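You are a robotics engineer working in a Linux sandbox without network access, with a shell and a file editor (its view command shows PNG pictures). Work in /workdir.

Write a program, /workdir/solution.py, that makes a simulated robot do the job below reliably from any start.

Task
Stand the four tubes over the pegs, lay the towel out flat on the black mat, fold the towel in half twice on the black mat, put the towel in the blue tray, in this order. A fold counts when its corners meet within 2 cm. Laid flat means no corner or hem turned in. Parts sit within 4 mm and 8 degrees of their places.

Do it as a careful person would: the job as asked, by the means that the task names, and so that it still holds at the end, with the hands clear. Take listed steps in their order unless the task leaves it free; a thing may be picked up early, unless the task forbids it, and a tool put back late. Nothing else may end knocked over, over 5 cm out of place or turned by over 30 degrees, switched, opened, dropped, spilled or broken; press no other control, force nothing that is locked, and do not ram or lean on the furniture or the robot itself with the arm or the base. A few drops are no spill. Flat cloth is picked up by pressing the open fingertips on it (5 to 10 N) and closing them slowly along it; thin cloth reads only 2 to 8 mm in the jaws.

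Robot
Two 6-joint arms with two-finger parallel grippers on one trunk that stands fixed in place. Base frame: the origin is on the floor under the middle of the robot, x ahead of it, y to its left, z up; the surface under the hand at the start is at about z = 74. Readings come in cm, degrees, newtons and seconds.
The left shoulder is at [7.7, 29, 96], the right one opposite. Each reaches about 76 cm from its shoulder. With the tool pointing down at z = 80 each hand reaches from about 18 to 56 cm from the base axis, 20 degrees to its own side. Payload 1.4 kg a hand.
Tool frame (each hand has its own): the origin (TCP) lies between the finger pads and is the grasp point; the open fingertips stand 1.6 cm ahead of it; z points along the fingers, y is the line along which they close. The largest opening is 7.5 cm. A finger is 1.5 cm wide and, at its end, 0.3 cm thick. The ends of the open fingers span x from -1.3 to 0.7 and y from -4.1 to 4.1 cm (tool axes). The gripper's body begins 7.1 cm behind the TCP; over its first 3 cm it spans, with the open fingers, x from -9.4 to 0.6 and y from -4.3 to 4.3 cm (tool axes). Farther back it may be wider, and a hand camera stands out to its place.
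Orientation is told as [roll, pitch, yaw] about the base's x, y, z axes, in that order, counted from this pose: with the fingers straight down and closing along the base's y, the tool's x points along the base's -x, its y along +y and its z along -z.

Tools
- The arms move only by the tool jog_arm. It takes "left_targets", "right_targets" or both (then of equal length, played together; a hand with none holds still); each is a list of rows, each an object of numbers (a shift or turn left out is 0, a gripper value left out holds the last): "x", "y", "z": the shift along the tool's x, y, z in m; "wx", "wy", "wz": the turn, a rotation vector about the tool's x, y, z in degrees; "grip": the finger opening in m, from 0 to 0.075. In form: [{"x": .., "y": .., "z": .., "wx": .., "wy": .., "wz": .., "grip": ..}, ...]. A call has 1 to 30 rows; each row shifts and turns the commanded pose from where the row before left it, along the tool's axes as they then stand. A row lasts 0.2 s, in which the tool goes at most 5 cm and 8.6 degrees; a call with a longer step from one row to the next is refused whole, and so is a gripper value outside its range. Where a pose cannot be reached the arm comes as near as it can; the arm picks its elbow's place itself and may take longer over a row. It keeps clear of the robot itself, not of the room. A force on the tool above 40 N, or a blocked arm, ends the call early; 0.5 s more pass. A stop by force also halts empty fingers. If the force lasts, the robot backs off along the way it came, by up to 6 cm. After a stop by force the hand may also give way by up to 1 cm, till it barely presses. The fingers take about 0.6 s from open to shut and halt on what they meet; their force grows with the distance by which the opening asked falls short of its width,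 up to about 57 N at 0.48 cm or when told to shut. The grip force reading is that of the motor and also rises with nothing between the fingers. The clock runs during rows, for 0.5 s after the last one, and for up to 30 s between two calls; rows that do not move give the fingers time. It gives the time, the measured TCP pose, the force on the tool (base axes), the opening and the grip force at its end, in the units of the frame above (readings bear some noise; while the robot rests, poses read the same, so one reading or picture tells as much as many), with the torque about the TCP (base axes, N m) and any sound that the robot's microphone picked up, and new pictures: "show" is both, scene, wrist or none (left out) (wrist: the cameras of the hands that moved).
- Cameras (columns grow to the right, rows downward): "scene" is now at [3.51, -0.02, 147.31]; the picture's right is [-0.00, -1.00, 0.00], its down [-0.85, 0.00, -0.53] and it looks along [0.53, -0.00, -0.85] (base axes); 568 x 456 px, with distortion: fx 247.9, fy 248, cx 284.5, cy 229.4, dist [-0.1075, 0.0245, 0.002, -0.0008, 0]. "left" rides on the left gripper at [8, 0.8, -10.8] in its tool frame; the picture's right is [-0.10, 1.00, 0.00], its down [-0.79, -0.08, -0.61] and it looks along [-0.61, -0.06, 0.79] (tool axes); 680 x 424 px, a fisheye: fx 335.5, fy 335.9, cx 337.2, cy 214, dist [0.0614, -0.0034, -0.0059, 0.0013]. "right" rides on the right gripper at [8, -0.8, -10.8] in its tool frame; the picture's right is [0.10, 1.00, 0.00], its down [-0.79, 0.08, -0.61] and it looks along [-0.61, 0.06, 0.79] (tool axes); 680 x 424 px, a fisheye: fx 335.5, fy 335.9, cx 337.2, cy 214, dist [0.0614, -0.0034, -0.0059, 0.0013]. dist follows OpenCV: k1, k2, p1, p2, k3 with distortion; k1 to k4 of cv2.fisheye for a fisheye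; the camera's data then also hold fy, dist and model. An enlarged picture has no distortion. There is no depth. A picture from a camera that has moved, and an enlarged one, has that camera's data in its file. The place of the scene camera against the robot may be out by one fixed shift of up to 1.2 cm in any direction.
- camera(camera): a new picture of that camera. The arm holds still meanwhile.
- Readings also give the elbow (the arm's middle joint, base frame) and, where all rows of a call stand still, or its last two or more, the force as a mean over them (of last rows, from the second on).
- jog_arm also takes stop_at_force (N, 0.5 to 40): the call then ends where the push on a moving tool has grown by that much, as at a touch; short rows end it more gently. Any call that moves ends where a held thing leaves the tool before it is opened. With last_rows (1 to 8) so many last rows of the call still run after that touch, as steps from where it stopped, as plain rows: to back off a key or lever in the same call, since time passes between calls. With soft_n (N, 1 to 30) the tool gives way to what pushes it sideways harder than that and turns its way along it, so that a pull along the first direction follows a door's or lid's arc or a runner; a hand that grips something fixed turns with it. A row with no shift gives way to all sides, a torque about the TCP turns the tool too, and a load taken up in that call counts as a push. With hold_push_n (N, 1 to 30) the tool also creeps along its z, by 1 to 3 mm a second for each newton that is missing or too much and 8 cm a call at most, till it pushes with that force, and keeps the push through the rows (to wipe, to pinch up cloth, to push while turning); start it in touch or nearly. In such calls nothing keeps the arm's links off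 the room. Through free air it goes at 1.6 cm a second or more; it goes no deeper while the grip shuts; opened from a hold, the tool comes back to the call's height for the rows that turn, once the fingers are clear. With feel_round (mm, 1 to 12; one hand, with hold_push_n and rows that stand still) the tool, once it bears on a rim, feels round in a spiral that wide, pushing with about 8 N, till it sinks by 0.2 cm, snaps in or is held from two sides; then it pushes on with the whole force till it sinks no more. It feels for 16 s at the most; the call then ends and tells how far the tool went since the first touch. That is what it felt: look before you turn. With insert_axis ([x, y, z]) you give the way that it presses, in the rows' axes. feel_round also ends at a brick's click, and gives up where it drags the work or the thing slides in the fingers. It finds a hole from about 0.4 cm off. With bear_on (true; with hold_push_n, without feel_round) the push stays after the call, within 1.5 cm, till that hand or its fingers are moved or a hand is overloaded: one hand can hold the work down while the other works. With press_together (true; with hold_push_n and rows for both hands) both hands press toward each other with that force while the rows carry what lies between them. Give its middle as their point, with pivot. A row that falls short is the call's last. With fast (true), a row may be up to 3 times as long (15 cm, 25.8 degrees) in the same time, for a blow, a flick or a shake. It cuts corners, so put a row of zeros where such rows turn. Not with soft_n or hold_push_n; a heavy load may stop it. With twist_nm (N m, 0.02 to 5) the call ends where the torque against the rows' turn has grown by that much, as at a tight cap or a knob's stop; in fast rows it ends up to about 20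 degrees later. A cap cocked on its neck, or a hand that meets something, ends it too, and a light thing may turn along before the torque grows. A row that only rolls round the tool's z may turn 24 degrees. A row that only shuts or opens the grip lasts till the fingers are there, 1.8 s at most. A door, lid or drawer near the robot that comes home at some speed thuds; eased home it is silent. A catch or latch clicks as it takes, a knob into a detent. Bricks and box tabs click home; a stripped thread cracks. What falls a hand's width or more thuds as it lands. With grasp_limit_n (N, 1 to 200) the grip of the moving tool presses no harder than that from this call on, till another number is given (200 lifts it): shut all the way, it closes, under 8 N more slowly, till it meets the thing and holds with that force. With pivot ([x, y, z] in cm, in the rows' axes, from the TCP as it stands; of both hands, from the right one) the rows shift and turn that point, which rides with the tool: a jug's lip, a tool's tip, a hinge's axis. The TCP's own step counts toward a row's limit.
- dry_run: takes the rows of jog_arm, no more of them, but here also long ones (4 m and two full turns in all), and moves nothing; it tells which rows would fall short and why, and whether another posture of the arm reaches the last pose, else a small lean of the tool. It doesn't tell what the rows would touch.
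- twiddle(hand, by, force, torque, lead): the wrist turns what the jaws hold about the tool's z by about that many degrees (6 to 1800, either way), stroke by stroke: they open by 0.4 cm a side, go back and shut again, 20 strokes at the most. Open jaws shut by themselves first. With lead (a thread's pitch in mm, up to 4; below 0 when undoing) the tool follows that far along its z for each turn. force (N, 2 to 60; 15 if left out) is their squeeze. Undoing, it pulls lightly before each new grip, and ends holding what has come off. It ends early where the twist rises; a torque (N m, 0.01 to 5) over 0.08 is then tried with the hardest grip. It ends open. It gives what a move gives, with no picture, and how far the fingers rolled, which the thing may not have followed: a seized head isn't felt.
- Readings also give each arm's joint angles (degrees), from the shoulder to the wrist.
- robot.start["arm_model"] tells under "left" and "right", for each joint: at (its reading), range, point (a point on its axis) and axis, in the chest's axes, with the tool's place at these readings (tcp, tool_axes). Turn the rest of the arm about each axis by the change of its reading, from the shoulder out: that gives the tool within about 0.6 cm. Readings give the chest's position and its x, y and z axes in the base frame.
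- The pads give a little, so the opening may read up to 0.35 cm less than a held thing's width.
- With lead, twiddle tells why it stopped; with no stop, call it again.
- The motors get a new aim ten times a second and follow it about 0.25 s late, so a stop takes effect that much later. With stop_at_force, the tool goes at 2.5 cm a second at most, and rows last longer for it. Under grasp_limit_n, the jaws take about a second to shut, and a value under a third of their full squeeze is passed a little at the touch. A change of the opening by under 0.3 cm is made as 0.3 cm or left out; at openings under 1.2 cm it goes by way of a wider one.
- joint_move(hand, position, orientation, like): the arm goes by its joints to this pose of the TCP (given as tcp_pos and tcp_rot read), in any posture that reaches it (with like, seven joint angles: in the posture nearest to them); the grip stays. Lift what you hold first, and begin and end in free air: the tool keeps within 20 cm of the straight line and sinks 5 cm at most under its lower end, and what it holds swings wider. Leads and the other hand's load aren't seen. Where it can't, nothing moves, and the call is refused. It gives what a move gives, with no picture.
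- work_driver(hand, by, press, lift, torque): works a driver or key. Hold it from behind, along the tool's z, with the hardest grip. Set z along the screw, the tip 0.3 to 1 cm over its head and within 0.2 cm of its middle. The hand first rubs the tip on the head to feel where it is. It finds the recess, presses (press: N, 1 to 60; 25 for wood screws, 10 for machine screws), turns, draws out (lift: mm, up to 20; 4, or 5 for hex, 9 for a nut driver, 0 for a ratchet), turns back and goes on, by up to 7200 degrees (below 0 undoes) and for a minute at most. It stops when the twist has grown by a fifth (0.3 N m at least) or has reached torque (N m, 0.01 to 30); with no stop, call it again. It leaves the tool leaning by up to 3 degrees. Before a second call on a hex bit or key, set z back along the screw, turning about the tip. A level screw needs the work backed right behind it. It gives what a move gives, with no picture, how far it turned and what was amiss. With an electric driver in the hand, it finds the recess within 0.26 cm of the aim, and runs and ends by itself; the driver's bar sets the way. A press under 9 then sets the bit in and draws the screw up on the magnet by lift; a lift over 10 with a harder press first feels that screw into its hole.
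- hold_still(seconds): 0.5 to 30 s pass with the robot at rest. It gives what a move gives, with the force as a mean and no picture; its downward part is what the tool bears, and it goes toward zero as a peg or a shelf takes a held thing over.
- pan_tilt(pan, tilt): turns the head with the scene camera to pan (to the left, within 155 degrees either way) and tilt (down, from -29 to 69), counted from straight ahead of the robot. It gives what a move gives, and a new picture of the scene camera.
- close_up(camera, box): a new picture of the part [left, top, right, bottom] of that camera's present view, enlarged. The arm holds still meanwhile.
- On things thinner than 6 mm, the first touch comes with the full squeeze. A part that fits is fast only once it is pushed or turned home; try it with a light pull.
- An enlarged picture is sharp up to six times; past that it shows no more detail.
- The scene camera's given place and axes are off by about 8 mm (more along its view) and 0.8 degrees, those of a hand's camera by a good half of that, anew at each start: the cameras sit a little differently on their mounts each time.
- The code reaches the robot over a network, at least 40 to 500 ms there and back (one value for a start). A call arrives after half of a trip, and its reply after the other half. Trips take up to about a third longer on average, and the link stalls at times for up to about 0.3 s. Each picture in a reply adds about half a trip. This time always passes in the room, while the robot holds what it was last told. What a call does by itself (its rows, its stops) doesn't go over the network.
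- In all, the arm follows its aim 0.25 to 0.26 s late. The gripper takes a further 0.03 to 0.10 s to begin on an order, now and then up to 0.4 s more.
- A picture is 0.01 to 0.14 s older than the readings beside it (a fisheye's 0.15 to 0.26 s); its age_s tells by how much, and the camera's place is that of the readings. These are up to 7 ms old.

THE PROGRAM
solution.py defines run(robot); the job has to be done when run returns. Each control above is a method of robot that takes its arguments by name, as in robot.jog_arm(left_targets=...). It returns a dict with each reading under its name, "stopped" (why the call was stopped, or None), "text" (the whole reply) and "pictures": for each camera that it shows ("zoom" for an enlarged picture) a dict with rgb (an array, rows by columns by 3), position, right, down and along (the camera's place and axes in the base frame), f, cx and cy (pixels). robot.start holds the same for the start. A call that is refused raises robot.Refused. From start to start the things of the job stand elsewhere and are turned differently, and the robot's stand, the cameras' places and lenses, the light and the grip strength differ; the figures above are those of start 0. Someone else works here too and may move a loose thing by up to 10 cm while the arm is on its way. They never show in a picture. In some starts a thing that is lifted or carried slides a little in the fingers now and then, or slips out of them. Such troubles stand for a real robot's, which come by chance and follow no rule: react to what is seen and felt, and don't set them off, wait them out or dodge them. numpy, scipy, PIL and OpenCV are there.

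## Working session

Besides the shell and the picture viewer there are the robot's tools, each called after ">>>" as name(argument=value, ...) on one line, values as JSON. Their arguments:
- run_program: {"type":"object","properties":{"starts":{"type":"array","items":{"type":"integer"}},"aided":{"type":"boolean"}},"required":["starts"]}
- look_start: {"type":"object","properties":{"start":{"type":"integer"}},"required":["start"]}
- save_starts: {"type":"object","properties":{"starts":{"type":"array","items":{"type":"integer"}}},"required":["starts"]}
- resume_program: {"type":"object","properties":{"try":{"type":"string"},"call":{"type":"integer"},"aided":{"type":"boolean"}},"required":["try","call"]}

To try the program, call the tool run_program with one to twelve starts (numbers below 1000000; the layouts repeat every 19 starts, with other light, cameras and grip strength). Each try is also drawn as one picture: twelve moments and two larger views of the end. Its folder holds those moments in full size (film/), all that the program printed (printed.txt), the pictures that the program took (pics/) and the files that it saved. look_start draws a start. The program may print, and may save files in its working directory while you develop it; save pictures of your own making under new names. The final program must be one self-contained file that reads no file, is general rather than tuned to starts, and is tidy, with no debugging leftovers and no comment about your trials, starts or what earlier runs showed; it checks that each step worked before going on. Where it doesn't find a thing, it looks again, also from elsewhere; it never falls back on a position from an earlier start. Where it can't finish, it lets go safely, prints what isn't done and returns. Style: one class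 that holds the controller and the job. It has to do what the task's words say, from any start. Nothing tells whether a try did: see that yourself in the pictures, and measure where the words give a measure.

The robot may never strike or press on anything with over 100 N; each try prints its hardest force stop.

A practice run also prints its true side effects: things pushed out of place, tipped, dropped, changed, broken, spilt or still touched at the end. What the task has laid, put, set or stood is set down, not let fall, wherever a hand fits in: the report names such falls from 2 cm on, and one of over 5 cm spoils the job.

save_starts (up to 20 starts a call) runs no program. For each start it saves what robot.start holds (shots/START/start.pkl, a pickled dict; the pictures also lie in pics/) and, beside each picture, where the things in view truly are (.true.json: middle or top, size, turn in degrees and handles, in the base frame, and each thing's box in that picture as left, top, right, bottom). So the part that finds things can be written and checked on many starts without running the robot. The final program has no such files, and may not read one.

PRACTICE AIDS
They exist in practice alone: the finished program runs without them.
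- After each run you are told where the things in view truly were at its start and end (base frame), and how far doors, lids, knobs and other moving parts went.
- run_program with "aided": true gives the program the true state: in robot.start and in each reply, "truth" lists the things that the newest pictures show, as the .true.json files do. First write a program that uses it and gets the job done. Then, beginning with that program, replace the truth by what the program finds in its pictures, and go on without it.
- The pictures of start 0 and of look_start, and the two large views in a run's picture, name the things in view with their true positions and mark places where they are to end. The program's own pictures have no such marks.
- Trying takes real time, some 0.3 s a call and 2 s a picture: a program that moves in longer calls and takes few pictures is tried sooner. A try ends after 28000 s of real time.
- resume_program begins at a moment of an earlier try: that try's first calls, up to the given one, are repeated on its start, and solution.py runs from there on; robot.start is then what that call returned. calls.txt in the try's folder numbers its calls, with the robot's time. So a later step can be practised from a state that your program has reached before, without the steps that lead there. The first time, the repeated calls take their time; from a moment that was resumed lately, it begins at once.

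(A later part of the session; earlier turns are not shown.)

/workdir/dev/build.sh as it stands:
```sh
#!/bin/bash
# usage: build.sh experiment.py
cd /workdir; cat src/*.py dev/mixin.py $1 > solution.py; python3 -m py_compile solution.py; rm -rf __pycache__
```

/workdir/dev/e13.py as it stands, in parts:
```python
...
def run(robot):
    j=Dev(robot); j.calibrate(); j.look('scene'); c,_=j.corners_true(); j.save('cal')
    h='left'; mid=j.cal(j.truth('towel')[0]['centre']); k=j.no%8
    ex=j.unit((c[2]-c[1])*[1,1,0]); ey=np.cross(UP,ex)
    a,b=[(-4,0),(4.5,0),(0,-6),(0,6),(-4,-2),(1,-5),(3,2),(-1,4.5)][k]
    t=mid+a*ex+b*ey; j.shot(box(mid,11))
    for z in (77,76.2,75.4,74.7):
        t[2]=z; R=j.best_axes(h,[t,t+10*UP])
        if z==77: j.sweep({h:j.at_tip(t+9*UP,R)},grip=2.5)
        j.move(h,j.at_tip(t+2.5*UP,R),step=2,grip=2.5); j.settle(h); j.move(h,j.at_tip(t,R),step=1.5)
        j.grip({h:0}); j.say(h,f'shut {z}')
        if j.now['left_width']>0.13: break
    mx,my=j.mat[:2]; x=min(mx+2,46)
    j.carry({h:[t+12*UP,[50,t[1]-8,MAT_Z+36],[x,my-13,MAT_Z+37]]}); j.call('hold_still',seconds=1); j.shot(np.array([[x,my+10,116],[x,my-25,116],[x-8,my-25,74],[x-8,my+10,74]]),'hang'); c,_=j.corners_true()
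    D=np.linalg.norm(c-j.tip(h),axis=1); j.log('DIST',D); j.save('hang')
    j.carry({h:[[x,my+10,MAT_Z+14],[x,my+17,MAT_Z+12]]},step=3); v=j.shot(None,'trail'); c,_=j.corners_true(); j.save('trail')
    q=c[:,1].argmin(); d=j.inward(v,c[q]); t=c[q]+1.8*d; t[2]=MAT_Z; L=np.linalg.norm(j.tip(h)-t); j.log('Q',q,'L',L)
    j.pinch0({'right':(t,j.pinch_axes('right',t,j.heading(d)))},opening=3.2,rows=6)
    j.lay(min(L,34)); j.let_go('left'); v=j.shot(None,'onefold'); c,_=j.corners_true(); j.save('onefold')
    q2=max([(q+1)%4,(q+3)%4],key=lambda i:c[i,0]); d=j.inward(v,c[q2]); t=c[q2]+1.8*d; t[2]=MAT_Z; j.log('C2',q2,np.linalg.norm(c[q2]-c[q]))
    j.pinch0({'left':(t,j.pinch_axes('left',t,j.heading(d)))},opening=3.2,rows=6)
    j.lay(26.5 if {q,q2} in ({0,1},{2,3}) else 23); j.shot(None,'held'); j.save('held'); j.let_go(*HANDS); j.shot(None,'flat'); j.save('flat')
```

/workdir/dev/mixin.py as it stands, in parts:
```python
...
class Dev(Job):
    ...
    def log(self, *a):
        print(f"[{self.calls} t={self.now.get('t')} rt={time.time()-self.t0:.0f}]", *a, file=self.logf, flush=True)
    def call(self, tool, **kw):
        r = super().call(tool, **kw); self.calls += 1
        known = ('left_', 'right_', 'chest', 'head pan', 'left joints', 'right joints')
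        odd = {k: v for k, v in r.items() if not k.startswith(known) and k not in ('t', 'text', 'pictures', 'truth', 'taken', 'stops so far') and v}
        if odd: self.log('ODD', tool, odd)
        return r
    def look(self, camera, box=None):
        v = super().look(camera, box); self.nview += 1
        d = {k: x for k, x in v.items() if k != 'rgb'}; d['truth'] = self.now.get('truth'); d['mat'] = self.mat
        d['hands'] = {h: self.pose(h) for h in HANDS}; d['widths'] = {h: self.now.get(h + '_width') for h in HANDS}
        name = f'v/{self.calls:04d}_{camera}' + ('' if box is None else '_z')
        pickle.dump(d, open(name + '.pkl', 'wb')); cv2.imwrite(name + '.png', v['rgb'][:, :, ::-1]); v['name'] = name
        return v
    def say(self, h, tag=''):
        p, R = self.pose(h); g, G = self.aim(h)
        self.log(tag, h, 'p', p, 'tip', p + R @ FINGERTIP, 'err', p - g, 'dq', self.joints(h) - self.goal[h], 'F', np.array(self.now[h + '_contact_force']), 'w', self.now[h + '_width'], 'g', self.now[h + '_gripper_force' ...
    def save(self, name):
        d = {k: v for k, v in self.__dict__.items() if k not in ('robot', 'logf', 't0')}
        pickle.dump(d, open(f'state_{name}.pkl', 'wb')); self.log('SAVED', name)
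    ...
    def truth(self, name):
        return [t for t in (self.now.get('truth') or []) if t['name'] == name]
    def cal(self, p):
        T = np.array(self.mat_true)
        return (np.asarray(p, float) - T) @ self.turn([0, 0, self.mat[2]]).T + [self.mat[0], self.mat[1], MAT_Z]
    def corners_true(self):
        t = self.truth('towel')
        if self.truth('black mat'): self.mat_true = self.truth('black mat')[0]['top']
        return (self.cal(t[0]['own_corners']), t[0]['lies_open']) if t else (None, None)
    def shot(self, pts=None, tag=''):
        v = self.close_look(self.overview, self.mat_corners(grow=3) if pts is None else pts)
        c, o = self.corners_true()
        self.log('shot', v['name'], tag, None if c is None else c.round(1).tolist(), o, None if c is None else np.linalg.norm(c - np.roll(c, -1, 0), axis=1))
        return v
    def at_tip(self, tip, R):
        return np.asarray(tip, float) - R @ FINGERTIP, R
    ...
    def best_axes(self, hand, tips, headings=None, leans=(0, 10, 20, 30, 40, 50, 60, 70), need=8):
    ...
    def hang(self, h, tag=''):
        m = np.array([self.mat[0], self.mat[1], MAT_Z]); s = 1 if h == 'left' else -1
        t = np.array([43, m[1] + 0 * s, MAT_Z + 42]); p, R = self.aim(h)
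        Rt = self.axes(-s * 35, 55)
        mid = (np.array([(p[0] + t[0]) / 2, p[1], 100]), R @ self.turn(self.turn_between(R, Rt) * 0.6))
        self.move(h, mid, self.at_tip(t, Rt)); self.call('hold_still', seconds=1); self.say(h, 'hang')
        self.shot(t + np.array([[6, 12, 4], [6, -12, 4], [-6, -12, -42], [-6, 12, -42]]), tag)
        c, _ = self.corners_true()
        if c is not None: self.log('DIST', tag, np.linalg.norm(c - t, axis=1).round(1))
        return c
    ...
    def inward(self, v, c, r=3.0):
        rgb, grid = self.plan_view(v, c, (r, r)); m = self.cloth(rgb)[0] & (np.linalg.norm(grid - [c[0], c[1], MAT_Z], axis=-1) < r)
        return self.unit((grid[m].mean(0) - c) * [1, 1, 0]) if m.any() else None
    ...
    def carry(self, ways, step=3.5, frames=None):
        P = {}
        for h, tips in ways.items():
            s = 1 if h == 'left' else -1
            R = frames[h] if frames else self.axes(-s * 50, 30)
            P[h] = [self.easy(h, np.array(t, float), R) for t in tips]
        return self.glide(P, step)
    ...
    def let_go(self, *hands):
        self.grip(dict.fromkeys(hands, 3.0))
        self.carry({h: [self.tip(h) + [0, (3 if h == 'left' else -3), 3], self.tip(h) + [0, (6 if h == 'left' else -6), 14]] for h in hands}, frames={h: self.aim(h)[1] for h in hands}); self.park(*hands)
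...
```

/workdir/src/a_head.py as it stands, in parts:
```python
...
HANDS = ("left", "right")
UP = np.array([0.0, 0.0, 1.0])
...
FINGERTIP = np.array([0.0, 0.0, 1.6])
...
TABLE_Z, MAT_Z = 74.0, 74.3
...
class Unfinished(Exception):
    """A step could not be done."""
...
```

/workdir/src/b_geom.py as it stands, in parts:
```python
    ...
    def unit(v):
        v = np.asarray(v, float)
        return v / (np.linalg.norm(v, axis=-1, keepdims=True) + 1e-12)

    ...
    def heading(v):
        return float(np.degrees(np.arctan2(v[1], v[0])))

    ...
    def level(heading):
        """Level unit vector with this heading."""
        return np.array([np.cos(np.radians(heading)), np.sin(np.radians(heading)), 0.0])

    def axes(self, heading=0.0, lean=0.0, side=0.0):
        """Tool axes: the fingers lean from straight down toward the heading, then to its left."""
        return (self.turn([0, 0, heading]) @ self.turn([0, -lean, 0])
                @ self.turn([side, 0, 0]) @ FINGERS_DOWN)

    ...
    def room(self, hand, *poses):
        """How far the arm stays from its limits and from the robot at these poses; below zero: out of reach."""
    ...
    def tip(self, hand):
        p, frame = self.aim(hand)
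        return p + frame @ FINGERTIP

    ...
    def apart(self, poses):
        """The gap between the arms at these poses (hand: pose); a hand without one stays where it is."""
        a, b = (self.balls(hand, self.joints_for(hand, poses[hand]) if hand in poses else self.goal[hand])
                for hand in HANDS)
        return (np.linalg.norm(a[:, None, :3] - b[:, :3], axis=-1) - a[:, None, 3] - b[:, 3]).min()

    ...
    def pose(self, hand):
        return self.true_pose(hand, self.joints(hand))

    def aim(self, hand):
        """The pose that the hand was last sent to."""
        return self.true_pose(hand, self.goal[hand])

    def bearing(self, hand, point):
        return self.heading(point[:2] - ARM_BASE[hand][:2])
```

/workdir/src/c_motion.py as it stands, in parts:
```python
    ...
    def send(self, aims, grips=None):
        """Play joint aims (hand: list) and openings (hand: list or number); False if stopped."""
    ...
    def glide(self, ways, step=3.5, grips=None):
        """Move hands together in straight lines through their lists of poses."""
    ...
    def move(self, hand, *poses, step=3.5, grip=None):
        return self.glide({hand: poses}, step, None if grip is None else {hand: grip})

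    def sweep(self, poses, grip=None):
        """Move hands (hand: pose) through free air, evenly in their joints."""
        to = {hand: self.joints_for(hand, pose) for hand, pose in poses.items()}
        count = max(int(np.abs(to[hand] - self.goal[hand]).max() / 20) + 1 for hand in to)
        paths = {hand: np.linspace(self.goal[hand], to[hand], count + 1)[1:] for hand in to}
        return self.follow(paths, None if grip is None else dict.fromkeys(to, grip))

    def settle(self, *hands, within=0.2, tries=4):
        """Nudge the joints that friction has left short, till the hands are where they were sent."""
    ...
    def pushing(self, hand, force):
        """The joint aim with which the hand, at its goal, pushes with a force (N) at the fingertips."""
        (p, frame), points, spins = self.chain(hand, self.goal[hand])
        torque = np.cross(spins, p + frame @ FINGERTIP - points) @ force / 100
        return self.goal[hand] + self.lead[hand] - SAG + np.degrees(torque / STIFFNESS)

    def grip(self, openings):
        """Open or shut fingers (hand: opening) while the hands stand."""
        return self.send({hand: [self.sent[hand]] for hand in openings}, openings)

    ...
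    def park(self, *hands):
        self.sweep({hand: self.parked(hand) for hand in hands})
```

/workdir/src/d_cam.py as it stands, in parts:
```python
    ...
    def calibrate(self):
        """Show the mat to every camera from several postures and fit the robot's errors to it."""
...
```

View /workdir/pics/m.png

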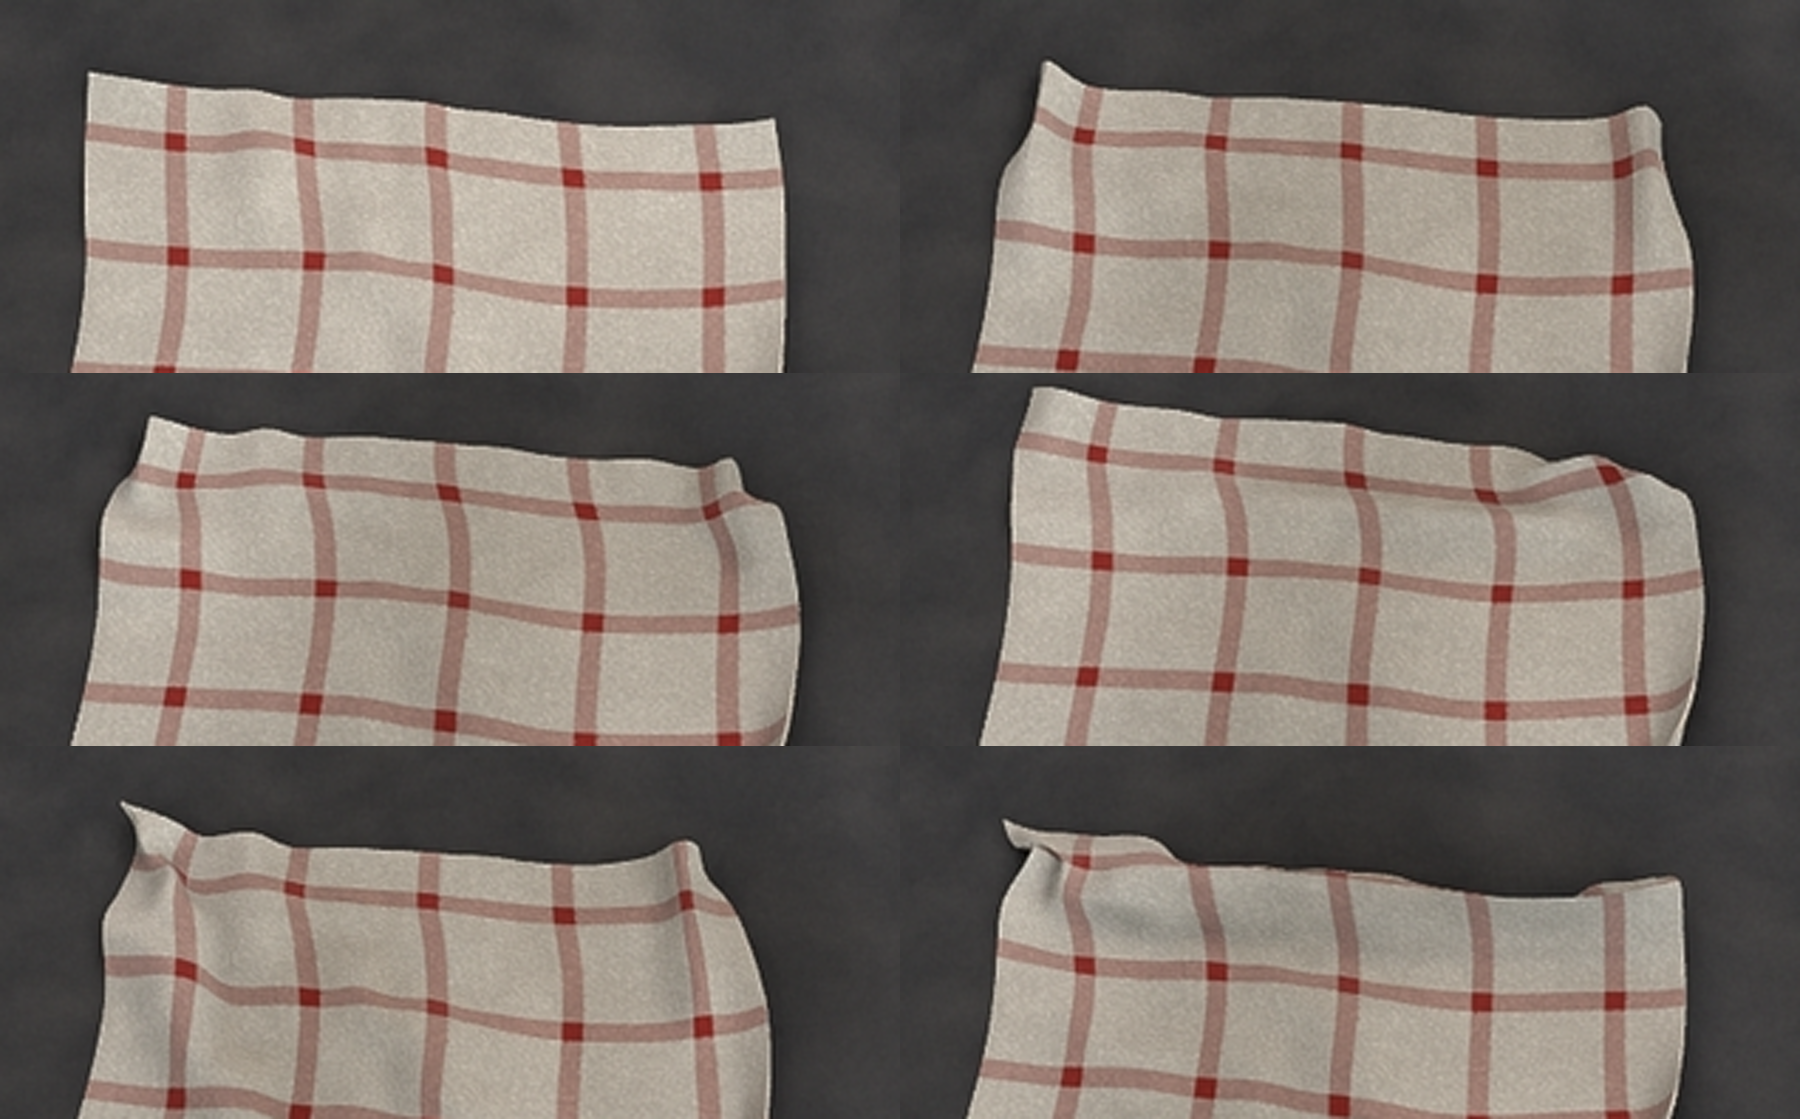

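```bash
cd /workdir; cat >> dev/mixin.py <<'EOF'
    def corner_hold(self, hand, corner, inward, depth=3.0, opening=4.5, other=None, slack=(0, -15, 15, -30, 30, -45, 45)):
        """fingertip point and axes for a tip pinch"""
        best = None; b = self.heading(inward)
        for d in slack:
            u = self.level(b + d); tip = np.r_[corner[:2], MAT_Z] + depth * inward - opening / 2 * u
            for f in (90, -90):
                hd = b + d + f
                for ln in (15, 5, 25, -5, 35, -15, 45, -25):
                    R = self.axes(hd, ln); P = [self.at_tip(tip + dz * UP, R) for dz in (0, 7)]
                    r = min(self.room(hand, *P), 3 * min(self.apart({hand: p, **(other or {})}) for p in P))
                    off = abs((hd - self.bearing(hand, tip) + 180) % 360 - 180)
                    s = 10 * min(r, 6) - 0.7 * abs(d) - 0.4 * abs(ln - 15) - 0.15 * off
                    if best is None or s > best[0]: best = (s, tip, R, r, hd, ln, d)
        self.log('hold', hand, np.round(best[3:], 1))
        return best[1], best[2]
    def real_tip(self, h):
        p, R = self.pose(h); return p + R @ FINGERTIP
    def pinch2(self, holds, opening=4.5, force=6.0, travel=True):
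        hs = list(holds)
        P = lambda dz: {h: self.at_tip(holds[h][0] + dz * UP, holds[h][1]) for h in hs}
        if travel: self.sweep(P(8), grip=opening)
        self.glide({h: [p] for h, p in P(1.2).items()}, step=2.5, grips=dict.fromkeys(hs, opening)); self.settle(*hs, within=0.3, tries=2)
        self.glide({h: [p] for h, p in P(0).items()}, step=0.7)
        aims = {h: self.pushing(h, -force * UP) for h in hs}
        self.send({h: [aims[h]] * 2 for h in hs})
        self.grip(dict.fromkeys(hs, 0))
        for h in hs: self.say(h, 'shut')
        self.glide({h: [self.at_tip(self.real_tip(h) + 3 * UP, holds[h][1])] for h in hs}, step=1.5)
        ok = all(self.now[h + '_width'] > 0.13 for h in hs); self.log('PINCH', hs, ok, [self.now[h + '_width'] for h in hs])
        return ok
    def span(self): return np.linalg.norm(self.real_tip('left') - self.real_tip('right'))
    def lay2(self, w, drop=28, low=2.0):
        mx, my = self.mat[:2]; x1 = max(mx - 14, 26.5); x0 = min(x1 + 29, mx + 15)
        W = lambda x, z, w: {h: [x, my + s * w / 2, MAT_Z + z] for h, s in zip(HANDS, (1, -1))}
        self.carry({h: [self.tip(h) + 8 * UP, W(46, drop + 6, w - 6)[h], W(x0, drop + 3, w)[h]] for h in HANDS}); self.call('hold_still', seconds=0.5)
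        self.log('span', w, self.span()); w = min(w, self.span() - 0.3)
        self.carry({h: [W(x0 - 2, drop - 1, w)[h], W((x0 + x1) / 2, drop / 2 - 1, w)[h], W(x1 + 2, low + 1, w)[h], W(x1, low, w)[h]] for h in HANDS}, step=3)
    def lay_away(self, length, low=2.5, slack=0.0):
        mx, my = self.mat[:2]; w = self.span() - slack; x1 = mx + length / 2 - 1; x0 = max(x1 - length - 1, 23)
        W = lambda x, z, hd, ln: {h: self.at_tip([x, my + s * w / 2, MAT_Z + z], self.axes(s * hd, ln)) for h, s in zip(HANDS, (1, -1))}
        ways = [W(x1 - 10, 20, -40, 40), W(x0 + 6, length + 4, -35, 60), W(x0, length + 3, -35, 60)]
        self.glide({h: [p[h] for p in ways] for h in HANDS}); self.call('hold_still', seconds=1)
        self.log('span', w, self.span())
        ways = [W(x0 + 1, length - 2, -35, 60), W((x0 + x1) / 2 - 1, length / 2 - 1, -40, 45), W(x1 - 2, low + 1, -45, 35), W(x1, low, -45, 35)]
        self.glide({h: [p[h] for p in ways] for h in HANDS}, step=3)
EOF
cat > dev/e16.py <<'EOF'
def box(p,r=7): return np.array(p)+np.array([[r,r,0],[-r,-r,0],[r,-r,0],[-r,r,0]])
def take(j,h,k):
    for i in range(3):
        v=j.shot(None,'take'); c,_=j.corners_true(); d=j.inward(v,c[k])
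        if j.pinch2({h:j.corner_hold(h,c[k],d)}): return
        j.grip({h:4.5}); j.move(h,j.at_tip(j.tip(h)+8*UP,j.aim(h)[1])); j.park(h)
    raise Unfinished('pinch')
def first(j):
    j.calibrate(); j.look('scene'); c,_=j.corners_true(); j.save('cal')
    h='left'; mid=j.cal(j.truth('towel')[0]['centre'])
    ex=j.unit((c[2]-c[1])*[1,1,0]); ey=np.cross(UP,ex)
    t=mid-1*ex+4*ey
    for z in (77,76.2,75.4,74.7):
        t[2]=z; R=j.best_axes(h,[t,t+10*UP])
        if z==77: j.sweep({h:j.at_tip(t+9*UP,R)},grip=2.5)
        j.move(h,j.at_tip(t+2.5*UP,R),step=2,grip=2.5); j.settle(h); j.move(h,j.at_tip(t,R),step=1.5)
        j.grip({h:0}); j.say(h,f'shut {z}')
        if j.now['left_width']>0.13: break
    mx,my=j.mat[:2]; x=min(mx+2,46)
    j.carry({h:[t+12*UP,[50,t[1]-8,MAT_Z+36],[x,my-13,MAT_Z+37]]}); j.call('hold_still',seconds=1); j.shot(np.array([[x,my+10,116],[x,my-25,116],[x-8,my-25,74],[x-8,my+10,74]]),'hang'); c,_=j.corners_true()
    D=np.linalg.norm(c-j.tip(h),axis=1); j.log('DIST',D); j.save('hang')
    j.carry({h:[[x,my+10,MAT_Z+14],[x,my+17,MAT_Z+12]]},step=3); v=j.shot(None,'trail'); c,_=j.corners_true(); j.save('trail')
    q=c[:,1].argmin(); take(j,'right',q); L=j.span()
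    j.lay2(min(L+2,36)); j.let_go('left'); v=j.shot(None,'onefold'); c,_=j.corners_true(); j.save('onefold')
    q2=max([(q+1)%4,(q+3)%4],key=lambda i:c[i,0]); take(j,'left',q2)
    j.lay2(28); j.save('held'); j.let_go(*HANDS); j.shot(None,'pass1'); j.save('pass1')
def far_pair(j):
    c,_=j.corners_true(); k=np.argsort(-c[:,0])[:2]; k=k[np.argsort(-c[k,1])]
    ey=j.unit((c[k[0]]-c[k[1]])*[1,1,0]); ex=np.cross(ey,UP); yaw=j.heading(ex); H={}
    for h,s,i in (('left',1,k[0]),('right',-1,k[1])):
        u=j.unit(-ex-s*ey); H[h]=(np.r_[c[i,:2],MAT_Z]+0.75*u,j.axes(yaw-s*45,35 if c[i,0]>57 else 25))
    return H,(26 if set(k) in ({0,1},{2,3}) else 30)
def release(j,var):
    S=dict(zip(HANDS,(1,-1))); out={h:j.unit([1,S[h],0]) for h in HANDS}; R={h:j.aim(h)[1] for h in HANDS}; T={h:j.tip(h) for h in HANDS}
    at=lambda h,o,dz: j.at_tip(T[h]+o*out[h]+dz*UP,R[h])
    if var in (0,1): j.grip(dict.fromkeys(HANDS,4.5))
    if var==2: j.glide({h:[at(h,3,0)] for h in HANDS},step=0.8,grips=dict.fromkeys(HANDS,3))
    if var==3: j.grip(dict.fromkeys(HANDS,3)); j.glide({h:[at(h,5,0)] for h in HANDS},step=1)
    T={h:j.tip(h) for h in HANDS}
    j.glide({h:[at(h,0.5,3),j.at_tip(T[h]+[-6,8*S[h],14],R[h])] for h in HANDS}); j.park(*HANDS)
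def run(robot):
    j=Dev(robot); first(j); var=j.no%4
    H,length=far_pair(j); j.pinch2(H); j.save('far')
    j.lay_away(length,low=(2.5,4,1.5,0.4)[var]); j.save('laid')
    for h in HANDS: j.look(h,[200,60,480,260])
    release(j,var); j.shot(None,'pass2'); j.save('pass2')
EOF
dev/build.sh dev/e16.py
```

```text
(no output)
```

>>> run_program(starts=[40,41,42,43,44,45,46,47,48,49,50,51], aided=true)

```text
start 40: the program ran to its end; ended at 199 s after 114 calls; force stops 0; side effects: none; picture: runs/026_start40/film.png
truly, at the start (base frame, cm): peg drainer middle [73.7, -27.7, 76.5], turned 117.0 degrees; rinsed tube middle [43.6, -26.2, 77.3], turned -38.0 degrees; rinsed tube middle [42.5, -32.7, 77.3], turned 111.0 degrees; rinsed tube middle [42.1, -38.9, 77.3], turned 159.0 degrees; rinsed tube middle [30.5, -29.0, 77.3], turned 176.0 degrees; towel middle [66.2, 34.8, 75.9], its own corners [[62.0, 40.4, 77.2], [60.7, 26.2, 74.5], [74.0, 25.8, 74.5], [73.8, 42.9, 74.8]], 30% lying open; black mat top [48.0, -1.5, 74.3], turned -90.0 degrees; tray top [38.2, 33.1, 74.4], turned -96.0 degrees; blue tray middle [38.2, 33.1, 75.1], turned -96.0 degrees
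truly, at the end (base frame, cm): peg drainer middle [73.7, -27.7, 76.5], turned 117.0 degrees; rinsed tube middle [43.6, -26.2, 77.3], turned -38.0 degrees; rinsed tube middle [42.5, -32.7, 77.3], turned 111.0 degrees; rinsed tube middle [42.1, -38.9, 77.3], turned 159.0 degrees; rinsed tube middle [30.5, -29.0, 77.3], turned 176.0 degrees; towel middle [47.6, -3.7, 74.5], its own corners [[63.8, 10.0, 75.5], [31.7, 7.2, 75.1], [31.8, -17.5, 74.4], [62.2, -12.7, 74.4]], 96% lying open; black mat top [48.0, -1.5, 74.3], turned -90.0 degrees; tray top [38.2, 33.1, 74.4], turned -96.0 degrees; blue tray middle [38.2, 33.1, 75.1], turned -96.0 degrees

start 41: the program ran to its end; ended at 206 s after 118 calls; force stops 0; side effects: none; picture: runs/026_start41/film.png
truly, at the start (base frame, cm): peg drainer middle [62.3, -29.4, 76.5], turned 109.0 degrees; rinsed tube middle [26.5, -30.2, 77.3], turned -111.0 degrees; rinsed tube middle [50.4, -34.0, 77.3], turned -137.0 degrees; rinsed tube middle [28.7, -37.2, 77.3], turned -163.0 degrees; rinsed tube middle [37.0, -30.3, 77.3], turned -27.0 degrees; towel middle [59.8, 31.7, 75.9], its own corners [[55.1, 36.9, 77.2], [55.0, 22.7, 74.5], [68.4, 23.4, 74.5], [66.7, 40.4, 74.8]], 31% lying open; black mat top [43.0, -1.5, 74.3], turned -90.0 degrees; tray top [35.1, 34.4, 74.4], turned -94.0 degrees; blue tray middle [35.1, 34.4, 75.1], turned -94.0 degrees; low tub middle [60.2, 31.6, 76.0], turned -86.0 degrees
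truly, at the end (base frame, cm): peg drainer middle [62.3, -29.4, 76.5], turned 109.0 degrees; rinsed tube middle [26.5, -30.2, 77.3], turned -111.0 degrees; rinsed tube middle [50.4, -34.0, 77.3], turned -137.0 degrees; rinsed tube middle [28.7, -37.2, 77.3], turned -163.0 degrees; rinsed tube middle [37.0, -30.3, 77.3], turned -27.0 degrees; towel middle [43.9, -6.6, 75.6], its own corners [[49.7, -5.3, 75.1], [30.3, -4.7, 76.1], [30.4, -11.0, 74.9], [58.8, -7.0, 74.4]], 39% lying open; black mat top [43.0, -1.5, 74.3], turned -90.0 degrees; tray top [35.1, 34.4, 74.4], turned -94.0 degrees; blue tray middle [35.1, 34.4, 75.1], turned -94.0 degrees

start 42: the program ran to its end; ended at 200 s after 116 calls; force stops 0; side effects: none; picture: runs/026_start42/film.png
truly, at the start (base frame, cm): peg drainer middle [63.6, -32.5, 76.5], turned -160.0 degrees; rinsed tube middle [37.7, -28.7, 77.3], turned -114.0 degrees; rinsed tube middle [40.4, -36.9, 77.3], turned -152.0 degrees; rinsed tube middle [31.5, -26.7, 77.3], turned 82.0 degrees; rinsed tube middle [44.2, -30.6, 77.3], turned -131.0 degrees; towel middle [67.6, 33.4, 75.9], its own corners [[61.5, 36.8, 77.2], [66.0, 23.3, 74.5], [78.4, 28.3, 74.5], [71.3, 43.8, 74.8]], 31% lying open; black mat top [48.0, -1.5, 74.3], turned -90.0 degrees; tray top [38.7, 33.2, 74.4], turned -87.0 degrees; blue tray middle [38.7, 33.2, 75.1], turned -87.0 degrees
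truly, at the end (base frame, cm): peg drainer middle [63.6, -32.5, 76.5], turned -160.0 degrees; rinsed tube middle [37.7, -28.7, 77.3], turned -114.0 degrees; rinsed tube middle [40.4, -36.9, 77.3], turned -152.0 degrees; rinsed tube middle [31.5, -26.7, 77.3], turned 82.0 degrees; rinsed tube middle [44.2, -30.6, 77.3], turned -131.0 degrees; towel middle [46.5, -6.2, 75.1], its own corners [[58.6, 5.4, 74.5], [33.0, 0.6, 75.8], [32.3, -15.2, 74.4], [51.3, -7.5, 74.4]], 55% lying open; black mat top [48.0, -1.5, 74.3], turned -90.0 degrees; tray top [38.7, 33.2, 74.4], turned -87.0 degrees; blue tray middle [38.7, 33.2, 75.1], turned -87.0 degrees

start 43: the program crashed; ended at 118 s after 86 calls; force stops 0; side effects: gc cloth is still touched; picture: runs/026_start43/film.png
truly, at the start (base frame, cm): peg drainer middle [61.4, -31.0, 76.5], turned 39.0 degrees; rinsed tube middle [26.8, -35.4, 77.3], turned -153.0 degrees; rinsed tube middle [48.8, -40.6, 77.3], turned -3.0 degrees; rinsed tube middle [33.9, -38.5, 77.3], turned -41.0 degrees; rinsed tube middle [30.0, -28.8, 77.3], turned 94.0 degrees; towel middle [50.3, 35.4, 75.9], its own corners [[46.2, 41.1, 77.2], [44.5, 27.0, 74.5], [57.9, 26.2, 74.5], [58.1, 43.3, 74.8]], 31% lying open; black mat top [38.0, -1.5, 74.3], turned -90.0 degrees; tray top [30.3, 32.6, 74.4], turned -93.0 degrees; blue tray middle [30.3, 32.6, 75.1], turned -93.0 degrees; low tub middle [50.7, 35.3, 76.0], turned -92.0 degrees
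truly, at the end (base frame, cm): peg drainer middle [61.4, -31.0, 76.5], turned 39.0 degrees; rinsed tube middle [26.8, -35.4, 77.3], turned -153.0 degrees; rinsed tube middle [48.8, -40.6, 77.3], turned -3.0 degrees; rinsed tube middle [33.9, -38.5, 77.3], turned -41.0 degrees; rinsed tube middle [30.0, -28.8, 77.3], turned 94.0 degrees; towel middle [44.8, 7.0, 77.6], its own corners [[53.3, 5.6, 74.4], [43.6, -11.4, 74.4], [45.2, -0.9, 74.5], [48.9, 13.7, 84.1]], 41% lying open; black mat top [38.0, -1.5, 74.3], turned -90.0 degrees; tray top [30.3, 32.6, 74.4], turned -93.0 degrees; low tub middle [52.2, 35.1, 76.0], turned -94.0 degrees; blue tray middle [30.3, 32.6, 75.1], turned -93.0 degrees
Traceback (most recent call last):
  File "solution.py", line 772, in run
    j=Dev(robot); first(j); var=j.no%4
                  ~~~~~^^^
  File "solution.py", line 753, in first
    q=c[:,1].argmin(); take(j,'right',q); L=j.span()
                       ~~~~^^^^^^^^^^^^^
  File "solution.py", line 735, in take
    if j.pinch2({h:j.corner_hold(h,c[k],d)}): return
                   ~~~~~~~~~~~~~^^^^^^^^^^
  File "solution.py", line 688, in corner_hold
    best = None; b = self.heading(inward)
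                     ~~~~~~~~~~~~^^^^^^^^
  File "solution.py", line 80, in heading
    return float(np.degrees(np.arctan2(v[1], v[0])))
                                       ~^^^
TypeError: 'NoneType' object is not subscriptable

start 44: the program ran to its end; ended at 209 s after 117 calls; force stops 0; side effects: none; picture: runs/026_start44/film.png
truly, at the start (base frame, cm): peg drainer middle [62.3, -33.4, 76.5], turned 22.0 degrees; rinsed tube middle [40.8, -29.6, 77.3], turned 3.0 degrees; rinsed tube middle [49.6, -30.5, 77.3], turned 83.0 degrees; rinsed tube middle [30.8, -29.5, 77.3], turned -57.0 degrees; rinsed tube middle [38.0, -39.5, 77.3], turned 110.0 degrees; towel middle [61.9, 34.8, 75.9], its own corners [[56.7, 39.5, 77.2], [58.1, 25.3, 74.5], [71.3, 27.4, 74.5], [67.9, 44.1, 74.8]], 31% lying open; black mat top [48.0, -1.5, 74.3], turned -90.0 degrees; tray top [40.2, 32.9, 74.4], turned -90.0 degrees; blue tray middle [40.2, 32.9, 75.1], turned -90.0 degrees
truly, at the end (base frame, cm): peg drainer middle [62.3, -33.4, 76.5], turned 22.0 degrees; rinsed tube middle [40.8, -29.6, 77.3], turned 3.0 degrees; rinsed tube middle [49.6, -30.5, 77.3], turned 83.0 degrees; rinsed tube middle [30.8, -29.5, 77.3], turned -57.0 degrees; rinsed tube middle [38.0, -39.5, 77.3], turned 110.0 degrees; towel middle [44.9, 3.1, 75.6], its own corners [[64.7, 4.0, 74.9], [36.0, 4.4, 74.4], [29.7, 4.5, 74.3], [45.9, 3.6, 74.4]], 33% lying open; black mat top [48.0, -1.5, 74.3], turned -90.0 degrees; tray top [40.2, 32.9, 74.4], turned -90.0 degrees; blue tray middle [40.2, 32.9, 75.1], turned -90.0 degrees

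start 45: the program ran to its end; ended at 198 s after 120 calls; force stops 0; side effects: none; picture: runs/026_start45/film.png
truly, at the start (base frame, cm): peg drainer middle [55.0, -24.6, 76.5], turned -86.0 degrees; rinsed tube middle [61.5, -34.4, 77.3], turned -159.0 degrees; rinsed tube middle [44.9, -22.8, 77.3], turned 165.0 degrees; rinsed tube middle [37.8, -25.8, 77.3], turned -52.0 degrees; rinsed tube middle [35.7, -33.3, 77.3], turned -124.0 degrees; towel middle [55.4, 40.7, 75.9], its own corners [[50.9, 46.1, 77.2], [50.3, 31.8, 74.5], [63.6, 32.1, 74.5], [62.6, 49.1, 74.8]], 30% lying open; black mat top [43.0, 3.5, 74.3], turned -90.0 degrees; tray top [33.5, 39.2, 74.4], turned -93.0 degrees; blue tray middle [33.5, 39.2, 75.1], turned -93.0 degrees; low tub middle [55.8, 40.6, 76.0], turned -88.0 degrees
truly, at the end (base frame, cm): peg drainer middle [55.0, -24.6, 76.5], turned -86.0 degrees; rinsed tube middle [61.5, -34.4, 77.3], turned -159.0 degrees; rinsed tube middle [44.9, -22.8, 77.3], turned 165.0 degrees; rinsed tube middle [37.8, -25.8, 77.3], turned -52.0 degrees; rinsed tube middle [35.7, -33.3, 77.3], turned -124.0 degrees; towel middle [42.9, 0.5, 74.6], its own corners [[59.7, 14.5, 75.5], [28.5, 10.8, 75.6], [26.6, -12.9, 74.4], [58.8, -8.8, 75.3]], 96% lying open; black mat top [43.0, 3.5, 74.3], turned -90.0 degrees; tray top [33.5, 39.2, 74.4], turned -93.0 degrees; blue tray middle [33.5, 39.2, 75.1], turned -93.0 degrees; low tub middle [55.8, 40.6, 76.0], turned -88.0 degrees

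start 46: the program ran to its end; ended at 195 s after 120 calls; force stops 0; side effects: none; picture: runs/026_start46/film.png
truly, at the start (base frame, cm): peg drainer middle [56.8, -33.1, 76.5], turned -3.0 degrees; rinsed tube middle [21.6, -37.2, 77.3], turned 68.0 degrees; rinsed tube middle [35.2, -32.7, 77.3], turned -135.0 degrees; rinsed tube middle [22.6, -29.1, 77.3], turned -106.0 degrees; rinsed tube middle [28.1, -28.7, 77.3], turned -147.0 degrees; towel middle [57.5, 33.2, 75.9], its own corners [[52.4, 38.0, 77.2], [53.5, 23.8, 74.5], [66.7, 25.6, 74.5], [63.7, 42.4, 74.8]], 30% lying open; black mat top [38.0, -1.5, 74.3], turned -90.0 degrees; tray top [28.6, 34.4, 74.4], turned -86.0 degrees; blue tray middle [28.6, 34.4, 75.1], turned -86.0 degrees; low tub middle [58.0, 33.1, 76.0], turned -81.0 degrees
truly, at the end (base frame, cm): peg drainer middle [56.8, -33.1, 76.5], turned -3.0 degrees; rinsed tube middle [21.6, -37.2, 77.3], turned 68.0 degrees; rinsed tube middle [35.2, -32.7, 77.3], turned -135.0 degrees; rinsed tube middle [22.6, -29.1, 77.3], turned -106.0 degrees; rinsed tube middle [28.1, -28.7, 77.3], turned -147.0 degrees; towel middle [26.0, -12.8, 76.4], its own corners [[28.2, -17.6, 74.4], [24.0, -7.7, 75.4], [22.5, -15.2, 74.4], [33.6, -17.6, 74.4]], 22% lying open; black mat top [38.0, -1.5, 74.3], turned -90.0 degrees; tray top [28.6, 34.4, 74.4], turned -86.0 degrees; blue tray middle [28.6, 34.4, 75.1], turned -86.0 degrees

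start 47: the program ran to its end; ended at 195 s after 115 calls; force stops 0; side effects: none; picture: runs/026_start47/film.png
truly, at the start (base frame, cm): peg drainer middle [50.0, -26.0, 76.5], turned -90.0 degrees; rinsed tube middle [41.2, -34.0, 77.3], turned 91.0 degrees; rinsed tube middle [51.0, -35.9, 77.3], turned 35.0 degrees; rinsed tube middle [28.5, -21.5, 77.3], turned -97.0 degrees; rinsed tube middle [35.5, -31.8, 77.3], turned -23.0 degrees; towel middle [60.1, 36.0, 75.9], its own corners [[56.2, 41.8, 77.2], [54.0, 27.8, 74.5], [67.3, 26.5, 74.5], [68.1, 43.6, 74.8]], 30% lying open; black mat top [43.0, 3.5, 74.3], turned -90.0 degrees; tray top [34.5, 38.0, 74.4], turned -90.0 degrees; blue tray middle [34.5, 38.0, 75.1], turned -90.0 degrees
truly, at the end (base frame, cm): peg drainer middle [50.0, -26.0, 76.5], turned -90.0 degrees; rinsed tube middle [41.2, -34.0, 77.3], turned 91.0 degrees; rinsed tube middle [51.0, -35.9, 77.3], turned 35.0 degrees; rinsed tube middle [28.5, -21.5, 77.3], turned -97.0 degrees; rinsed tube middle [35.5, -31.8, 77.3], turned -23.0 degrees; towel middle [43.8, -0.4, 74.8], its own corners [[58.0, 13.9, 75.0], [27.9, 8.1, 75.8], [29.9, -13.2, 74.6], [58.8, -5.3, 74.9]], 85% lying open; black mat top [43.0, 3.5, 74.3], turned -90.0 degrees; tray top [34.5, 38.0, 74.4], turned -90.0 degrees; blue tray middle [34.5, 38.0, 75.1], turned -90.0 degrees

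start 48: the program ran to its end; ended at 213 s after 114 calls; force stops 0; side effects: none; picture: runs/026_start48/film.png
truly, at the start (base frame, cm): peg drainer middle [51.8, -27.0, 76.5], turned 104.0 degrees; rinsed tube middle [29.6, -23.4, 77.3], turned 44.0 degrees; rinsed tube middle [39.1, -29.9, 77.3], turned -2.0 degrees; rinsed tube middle [29.9, -29.2, 77.3], turned 65.0 degrees; rinsed tube middle [34.6, -35.4, 77.3], turned 134.0 degrees; towel middle [57.0, 38.1, 75.9], its own corners [[53.6, 44.2, 77.2], [50.3, 30.3, 74.5], [63.5, 28.1, 74.5], [65.6, 45.0, 74.8]], 30% lying open; black mat top [43.0, 3.5, 74.3], turned -90.0 degrees; tray top [32.0, 38.0, 74.4], turned -90.0 degrees; blue tray middle [32.0, 38.0, 75.1], turned -90.0 degrees
truly, at the end (base frame, cm): peg drainer middle [51.8, -27.0, 76.5], turned 104.0 degrees; rinsed tube middle [29.6, -23.4, 77.3], turned 44.0 degrees; rinsed tube middle [39.1, -29.9, 77.3], turned -2.0 degrees; rinsed tube middle [29.9, -29.2, 77.3], turned 65.0 degrees; rinsed tube middle [34.6, -35.4, 77.3], turned 134.0 degrees; towel middle [45.6, 5.9, 74.7], its own corners [[56.7, 15.6, 74.9], [35.2, 19.8, 75.6], [26.6, -2.3, 75.0], [58.4, -8.3, 74.8]], 88% lying open; black mat top [43.0, 3.5, 74.3], turned -90.0 degrees; tray top [32.0, 38.0, 74.4], turned -90.0 degrees; blue tray middle [32.0, 38.0, 75.1], turned -90.0 degrees

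start 49: the program ran to its end; ended at 181 s after 118 calls; force stops 0; side effects: none; picture: runs/026_start49/film.png
truly, at the start (base frame, cm): peg drainer middle [44.4, -34.3, 76.5], turned -172.0 degrees; rinsed tube middle [33.6, -28.2, 77.3], turned -97.0 degrees; rinsed tube middle [27.6, -39.0, 77.3], turned -36.0 degrees; rinsed tube middle [33.7, -36.3, 77.3], turned -105.0 degrees; rinsed tube middle [26.9, -31.0, 77.3], turned -162.0 degrees; towel middle [49.2, 32.5, 75.9], its own corners [[45.1, 38.2, 77.2], [43.3, 24.1, 74.5], [56.6, 23.2, 74.5], [57.0, 40.3, 74.8]], 30% lying open; black mat top [38.0, -1.5, 74.3], turned -90.0 degrees; tray top [28.0, 34.3, 74.4], turned -87.0 degrees; blue tray middle [28.0, 34.3, 75.1], turned -87.0 degrees; low tub middle [49.6, 32.3, 76.0], turned -93.0 degrees
truly, at the end (base frame, cm): peg drainer middle [44.4, -34.3, 76.5], turned -172.0 degrees; rinsed tube middle [33.6, -28.2, 77.3], turned -97.0 degrees; rinsed tube middle [27.6, -39.0, 77.3], turned -36.0 degrees; rinsed tube middle [33.7, -36.3, 77.3], turned -105.0 degrees; rinsed tube middle [26.9, -31.0, 77.3], turned -162.0 degrees; towel middle [23.8, -1.6, 75.4], its own corners [[25.9, -12.7, 75.7], [21.7, -14.1, 75.2], [18.6, 9.4, 74.1], [25.6, 9.4, 74.6]], 32% lying open; black mat top [38.0, -1.5, 74.3], turned -90.0 degrees; tray top [28.0, 34.3, 74.4], turned -87.0 degrees; blue tray middle [28.0, 34.3, 75.1], turned -87.0 degrees; low tub middle [49.6, 32.3, 76.0], turned -93.0 degrees

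start 50: the program ran to its end; ended at 186 s after 114 calls; force stops 0; side effects: none; picture: runs/026_start50/film.png
truly, at the start (base frame, cm): peg drainer middle [65.3, -37.4, 76.5], turned -105.0 degrees; rinsed tube middle [54.5, -36.4, 77.3], turned 60.0 degrees; rinsed tube middle [27.7, -33.0, 77.3], turned -28.0 degrees; rinsed tube middle [30.6, -39.2, 77.3], turned 121.0 degrees; rinsed tube middle [48.9, -31.4, 77.3], turned -161.0 degrees; towel middle [62.8, 27.0, 75.9], its own corners [[58.6, 32.5, 77.2], [57.3, 18.3, 74.5], [70.7, 18.0, 74.5], [70.4, 35.1, 74.8]], 31% lying open; black mat top [43.0, -6.5, 74.3], turned -90.0 degrees; tray top [32.9, 27.4, 74.4], turned -91.0 degrees; blue tray middle [32.9, 27.4, 75.1], turned -91.0 degrees
truly, at the end (base frame, cm): peg drainer middle [65.3, -37.4, 76.5], turned -105.0 degrees; rinsed tube middle [54.5, -36.4, 77.3], turned 60.0 degrees; rinsed tube middle [27.7, -33.0, 77.3], turned -28.0 degrees; rinsed tube middle [30.6, -39.2, 77.3], turned 121.0 degrees; rinsed tube middle [48.9, -31.4, 77.3], turned -161.0 degrees; towel middle [42.2, -12.2, 74.9], its own corners [[58.8, 0.8, 75.1], [29.6, -3.7, 75.8], [25.5, -24.6, 74.4], [49.7, -15.5, 74.7]], 76% lying open; black mat top [43.0, -6.5, 74.3], turned -90.0 degrees; tray top [32.9, 27.4, 74.4], turned -91.0 degrees; blue tray middle [32.9, 27.4, 75.1], turned -91.0 degrees

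start 51: the program ran to its end; ended at 217 s after 126 calls; force stops 0; side effects: none; picture: runs/026_start51/film.png
truly, at the start (base frame, cm): peg drainer middle [50.7, -27.8, 76.5], turned 46.0 degrees; rinsed tube middle [38.9, -27.8, 77.3], turned -121.0 degrees; rinsed tube middle [36.4, -21.7, 77.3], turned -62.0 degrees; rinsed tube middle [32.1, -34.3, 77.3], turned 110.0 degrees; rinsed tube middle [30.0, -24.9, 77.3], turned -169.0 degrees; towel middle [59.6, 40.7, 75.9], its own corners [[56.2, 46.8, 77.2], [52.9, 33.0, 74.5], [66.1, 30.7, 74.5], [68.3, 47.7, 74.8]], 30% lying open; black mat top [43.0, 3.5, 74.3], turned -90.0 degrees; tray top [33.0, 37.4, 74.4], turned -91.0 degrees; blue tray middle [33.0, 37.4, 75.1], turned -91.0 degrees
truly, at the end (base frame, cm): peg drainer middle [50.7, -27.8, 76.5], turned 46.0 degrees; rinsed tube middle [38.9, -27.8, 77.3], turned -121.0 degrees; rinsed tube middle [36.4, -21.7, 77.3], turned -62.0 degrees; rinsed tube middle [32.1, -34.3, 77.3], turned 110.0 degrees; rinsed tube middle [30.0, -24.9, 77.3], turned -169.0 degrees; towel middle [43.7, 5.3, 74.8], its own corners [[56.4, 11.1, 74.4], [31.0, 20.0, 74.4], [26.6, -4.8, 75.7], [58.0, -5.9, 75.0]], 83% lying open; black mat top [43.0, 3.5, 74.3], turned -90.0 degrees; tray top [33.0, 37.4, 74.4], turned -91.0 degrees; blue tray middle [33.0, 37.4, 75.1], turned -91.0 degrees
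```

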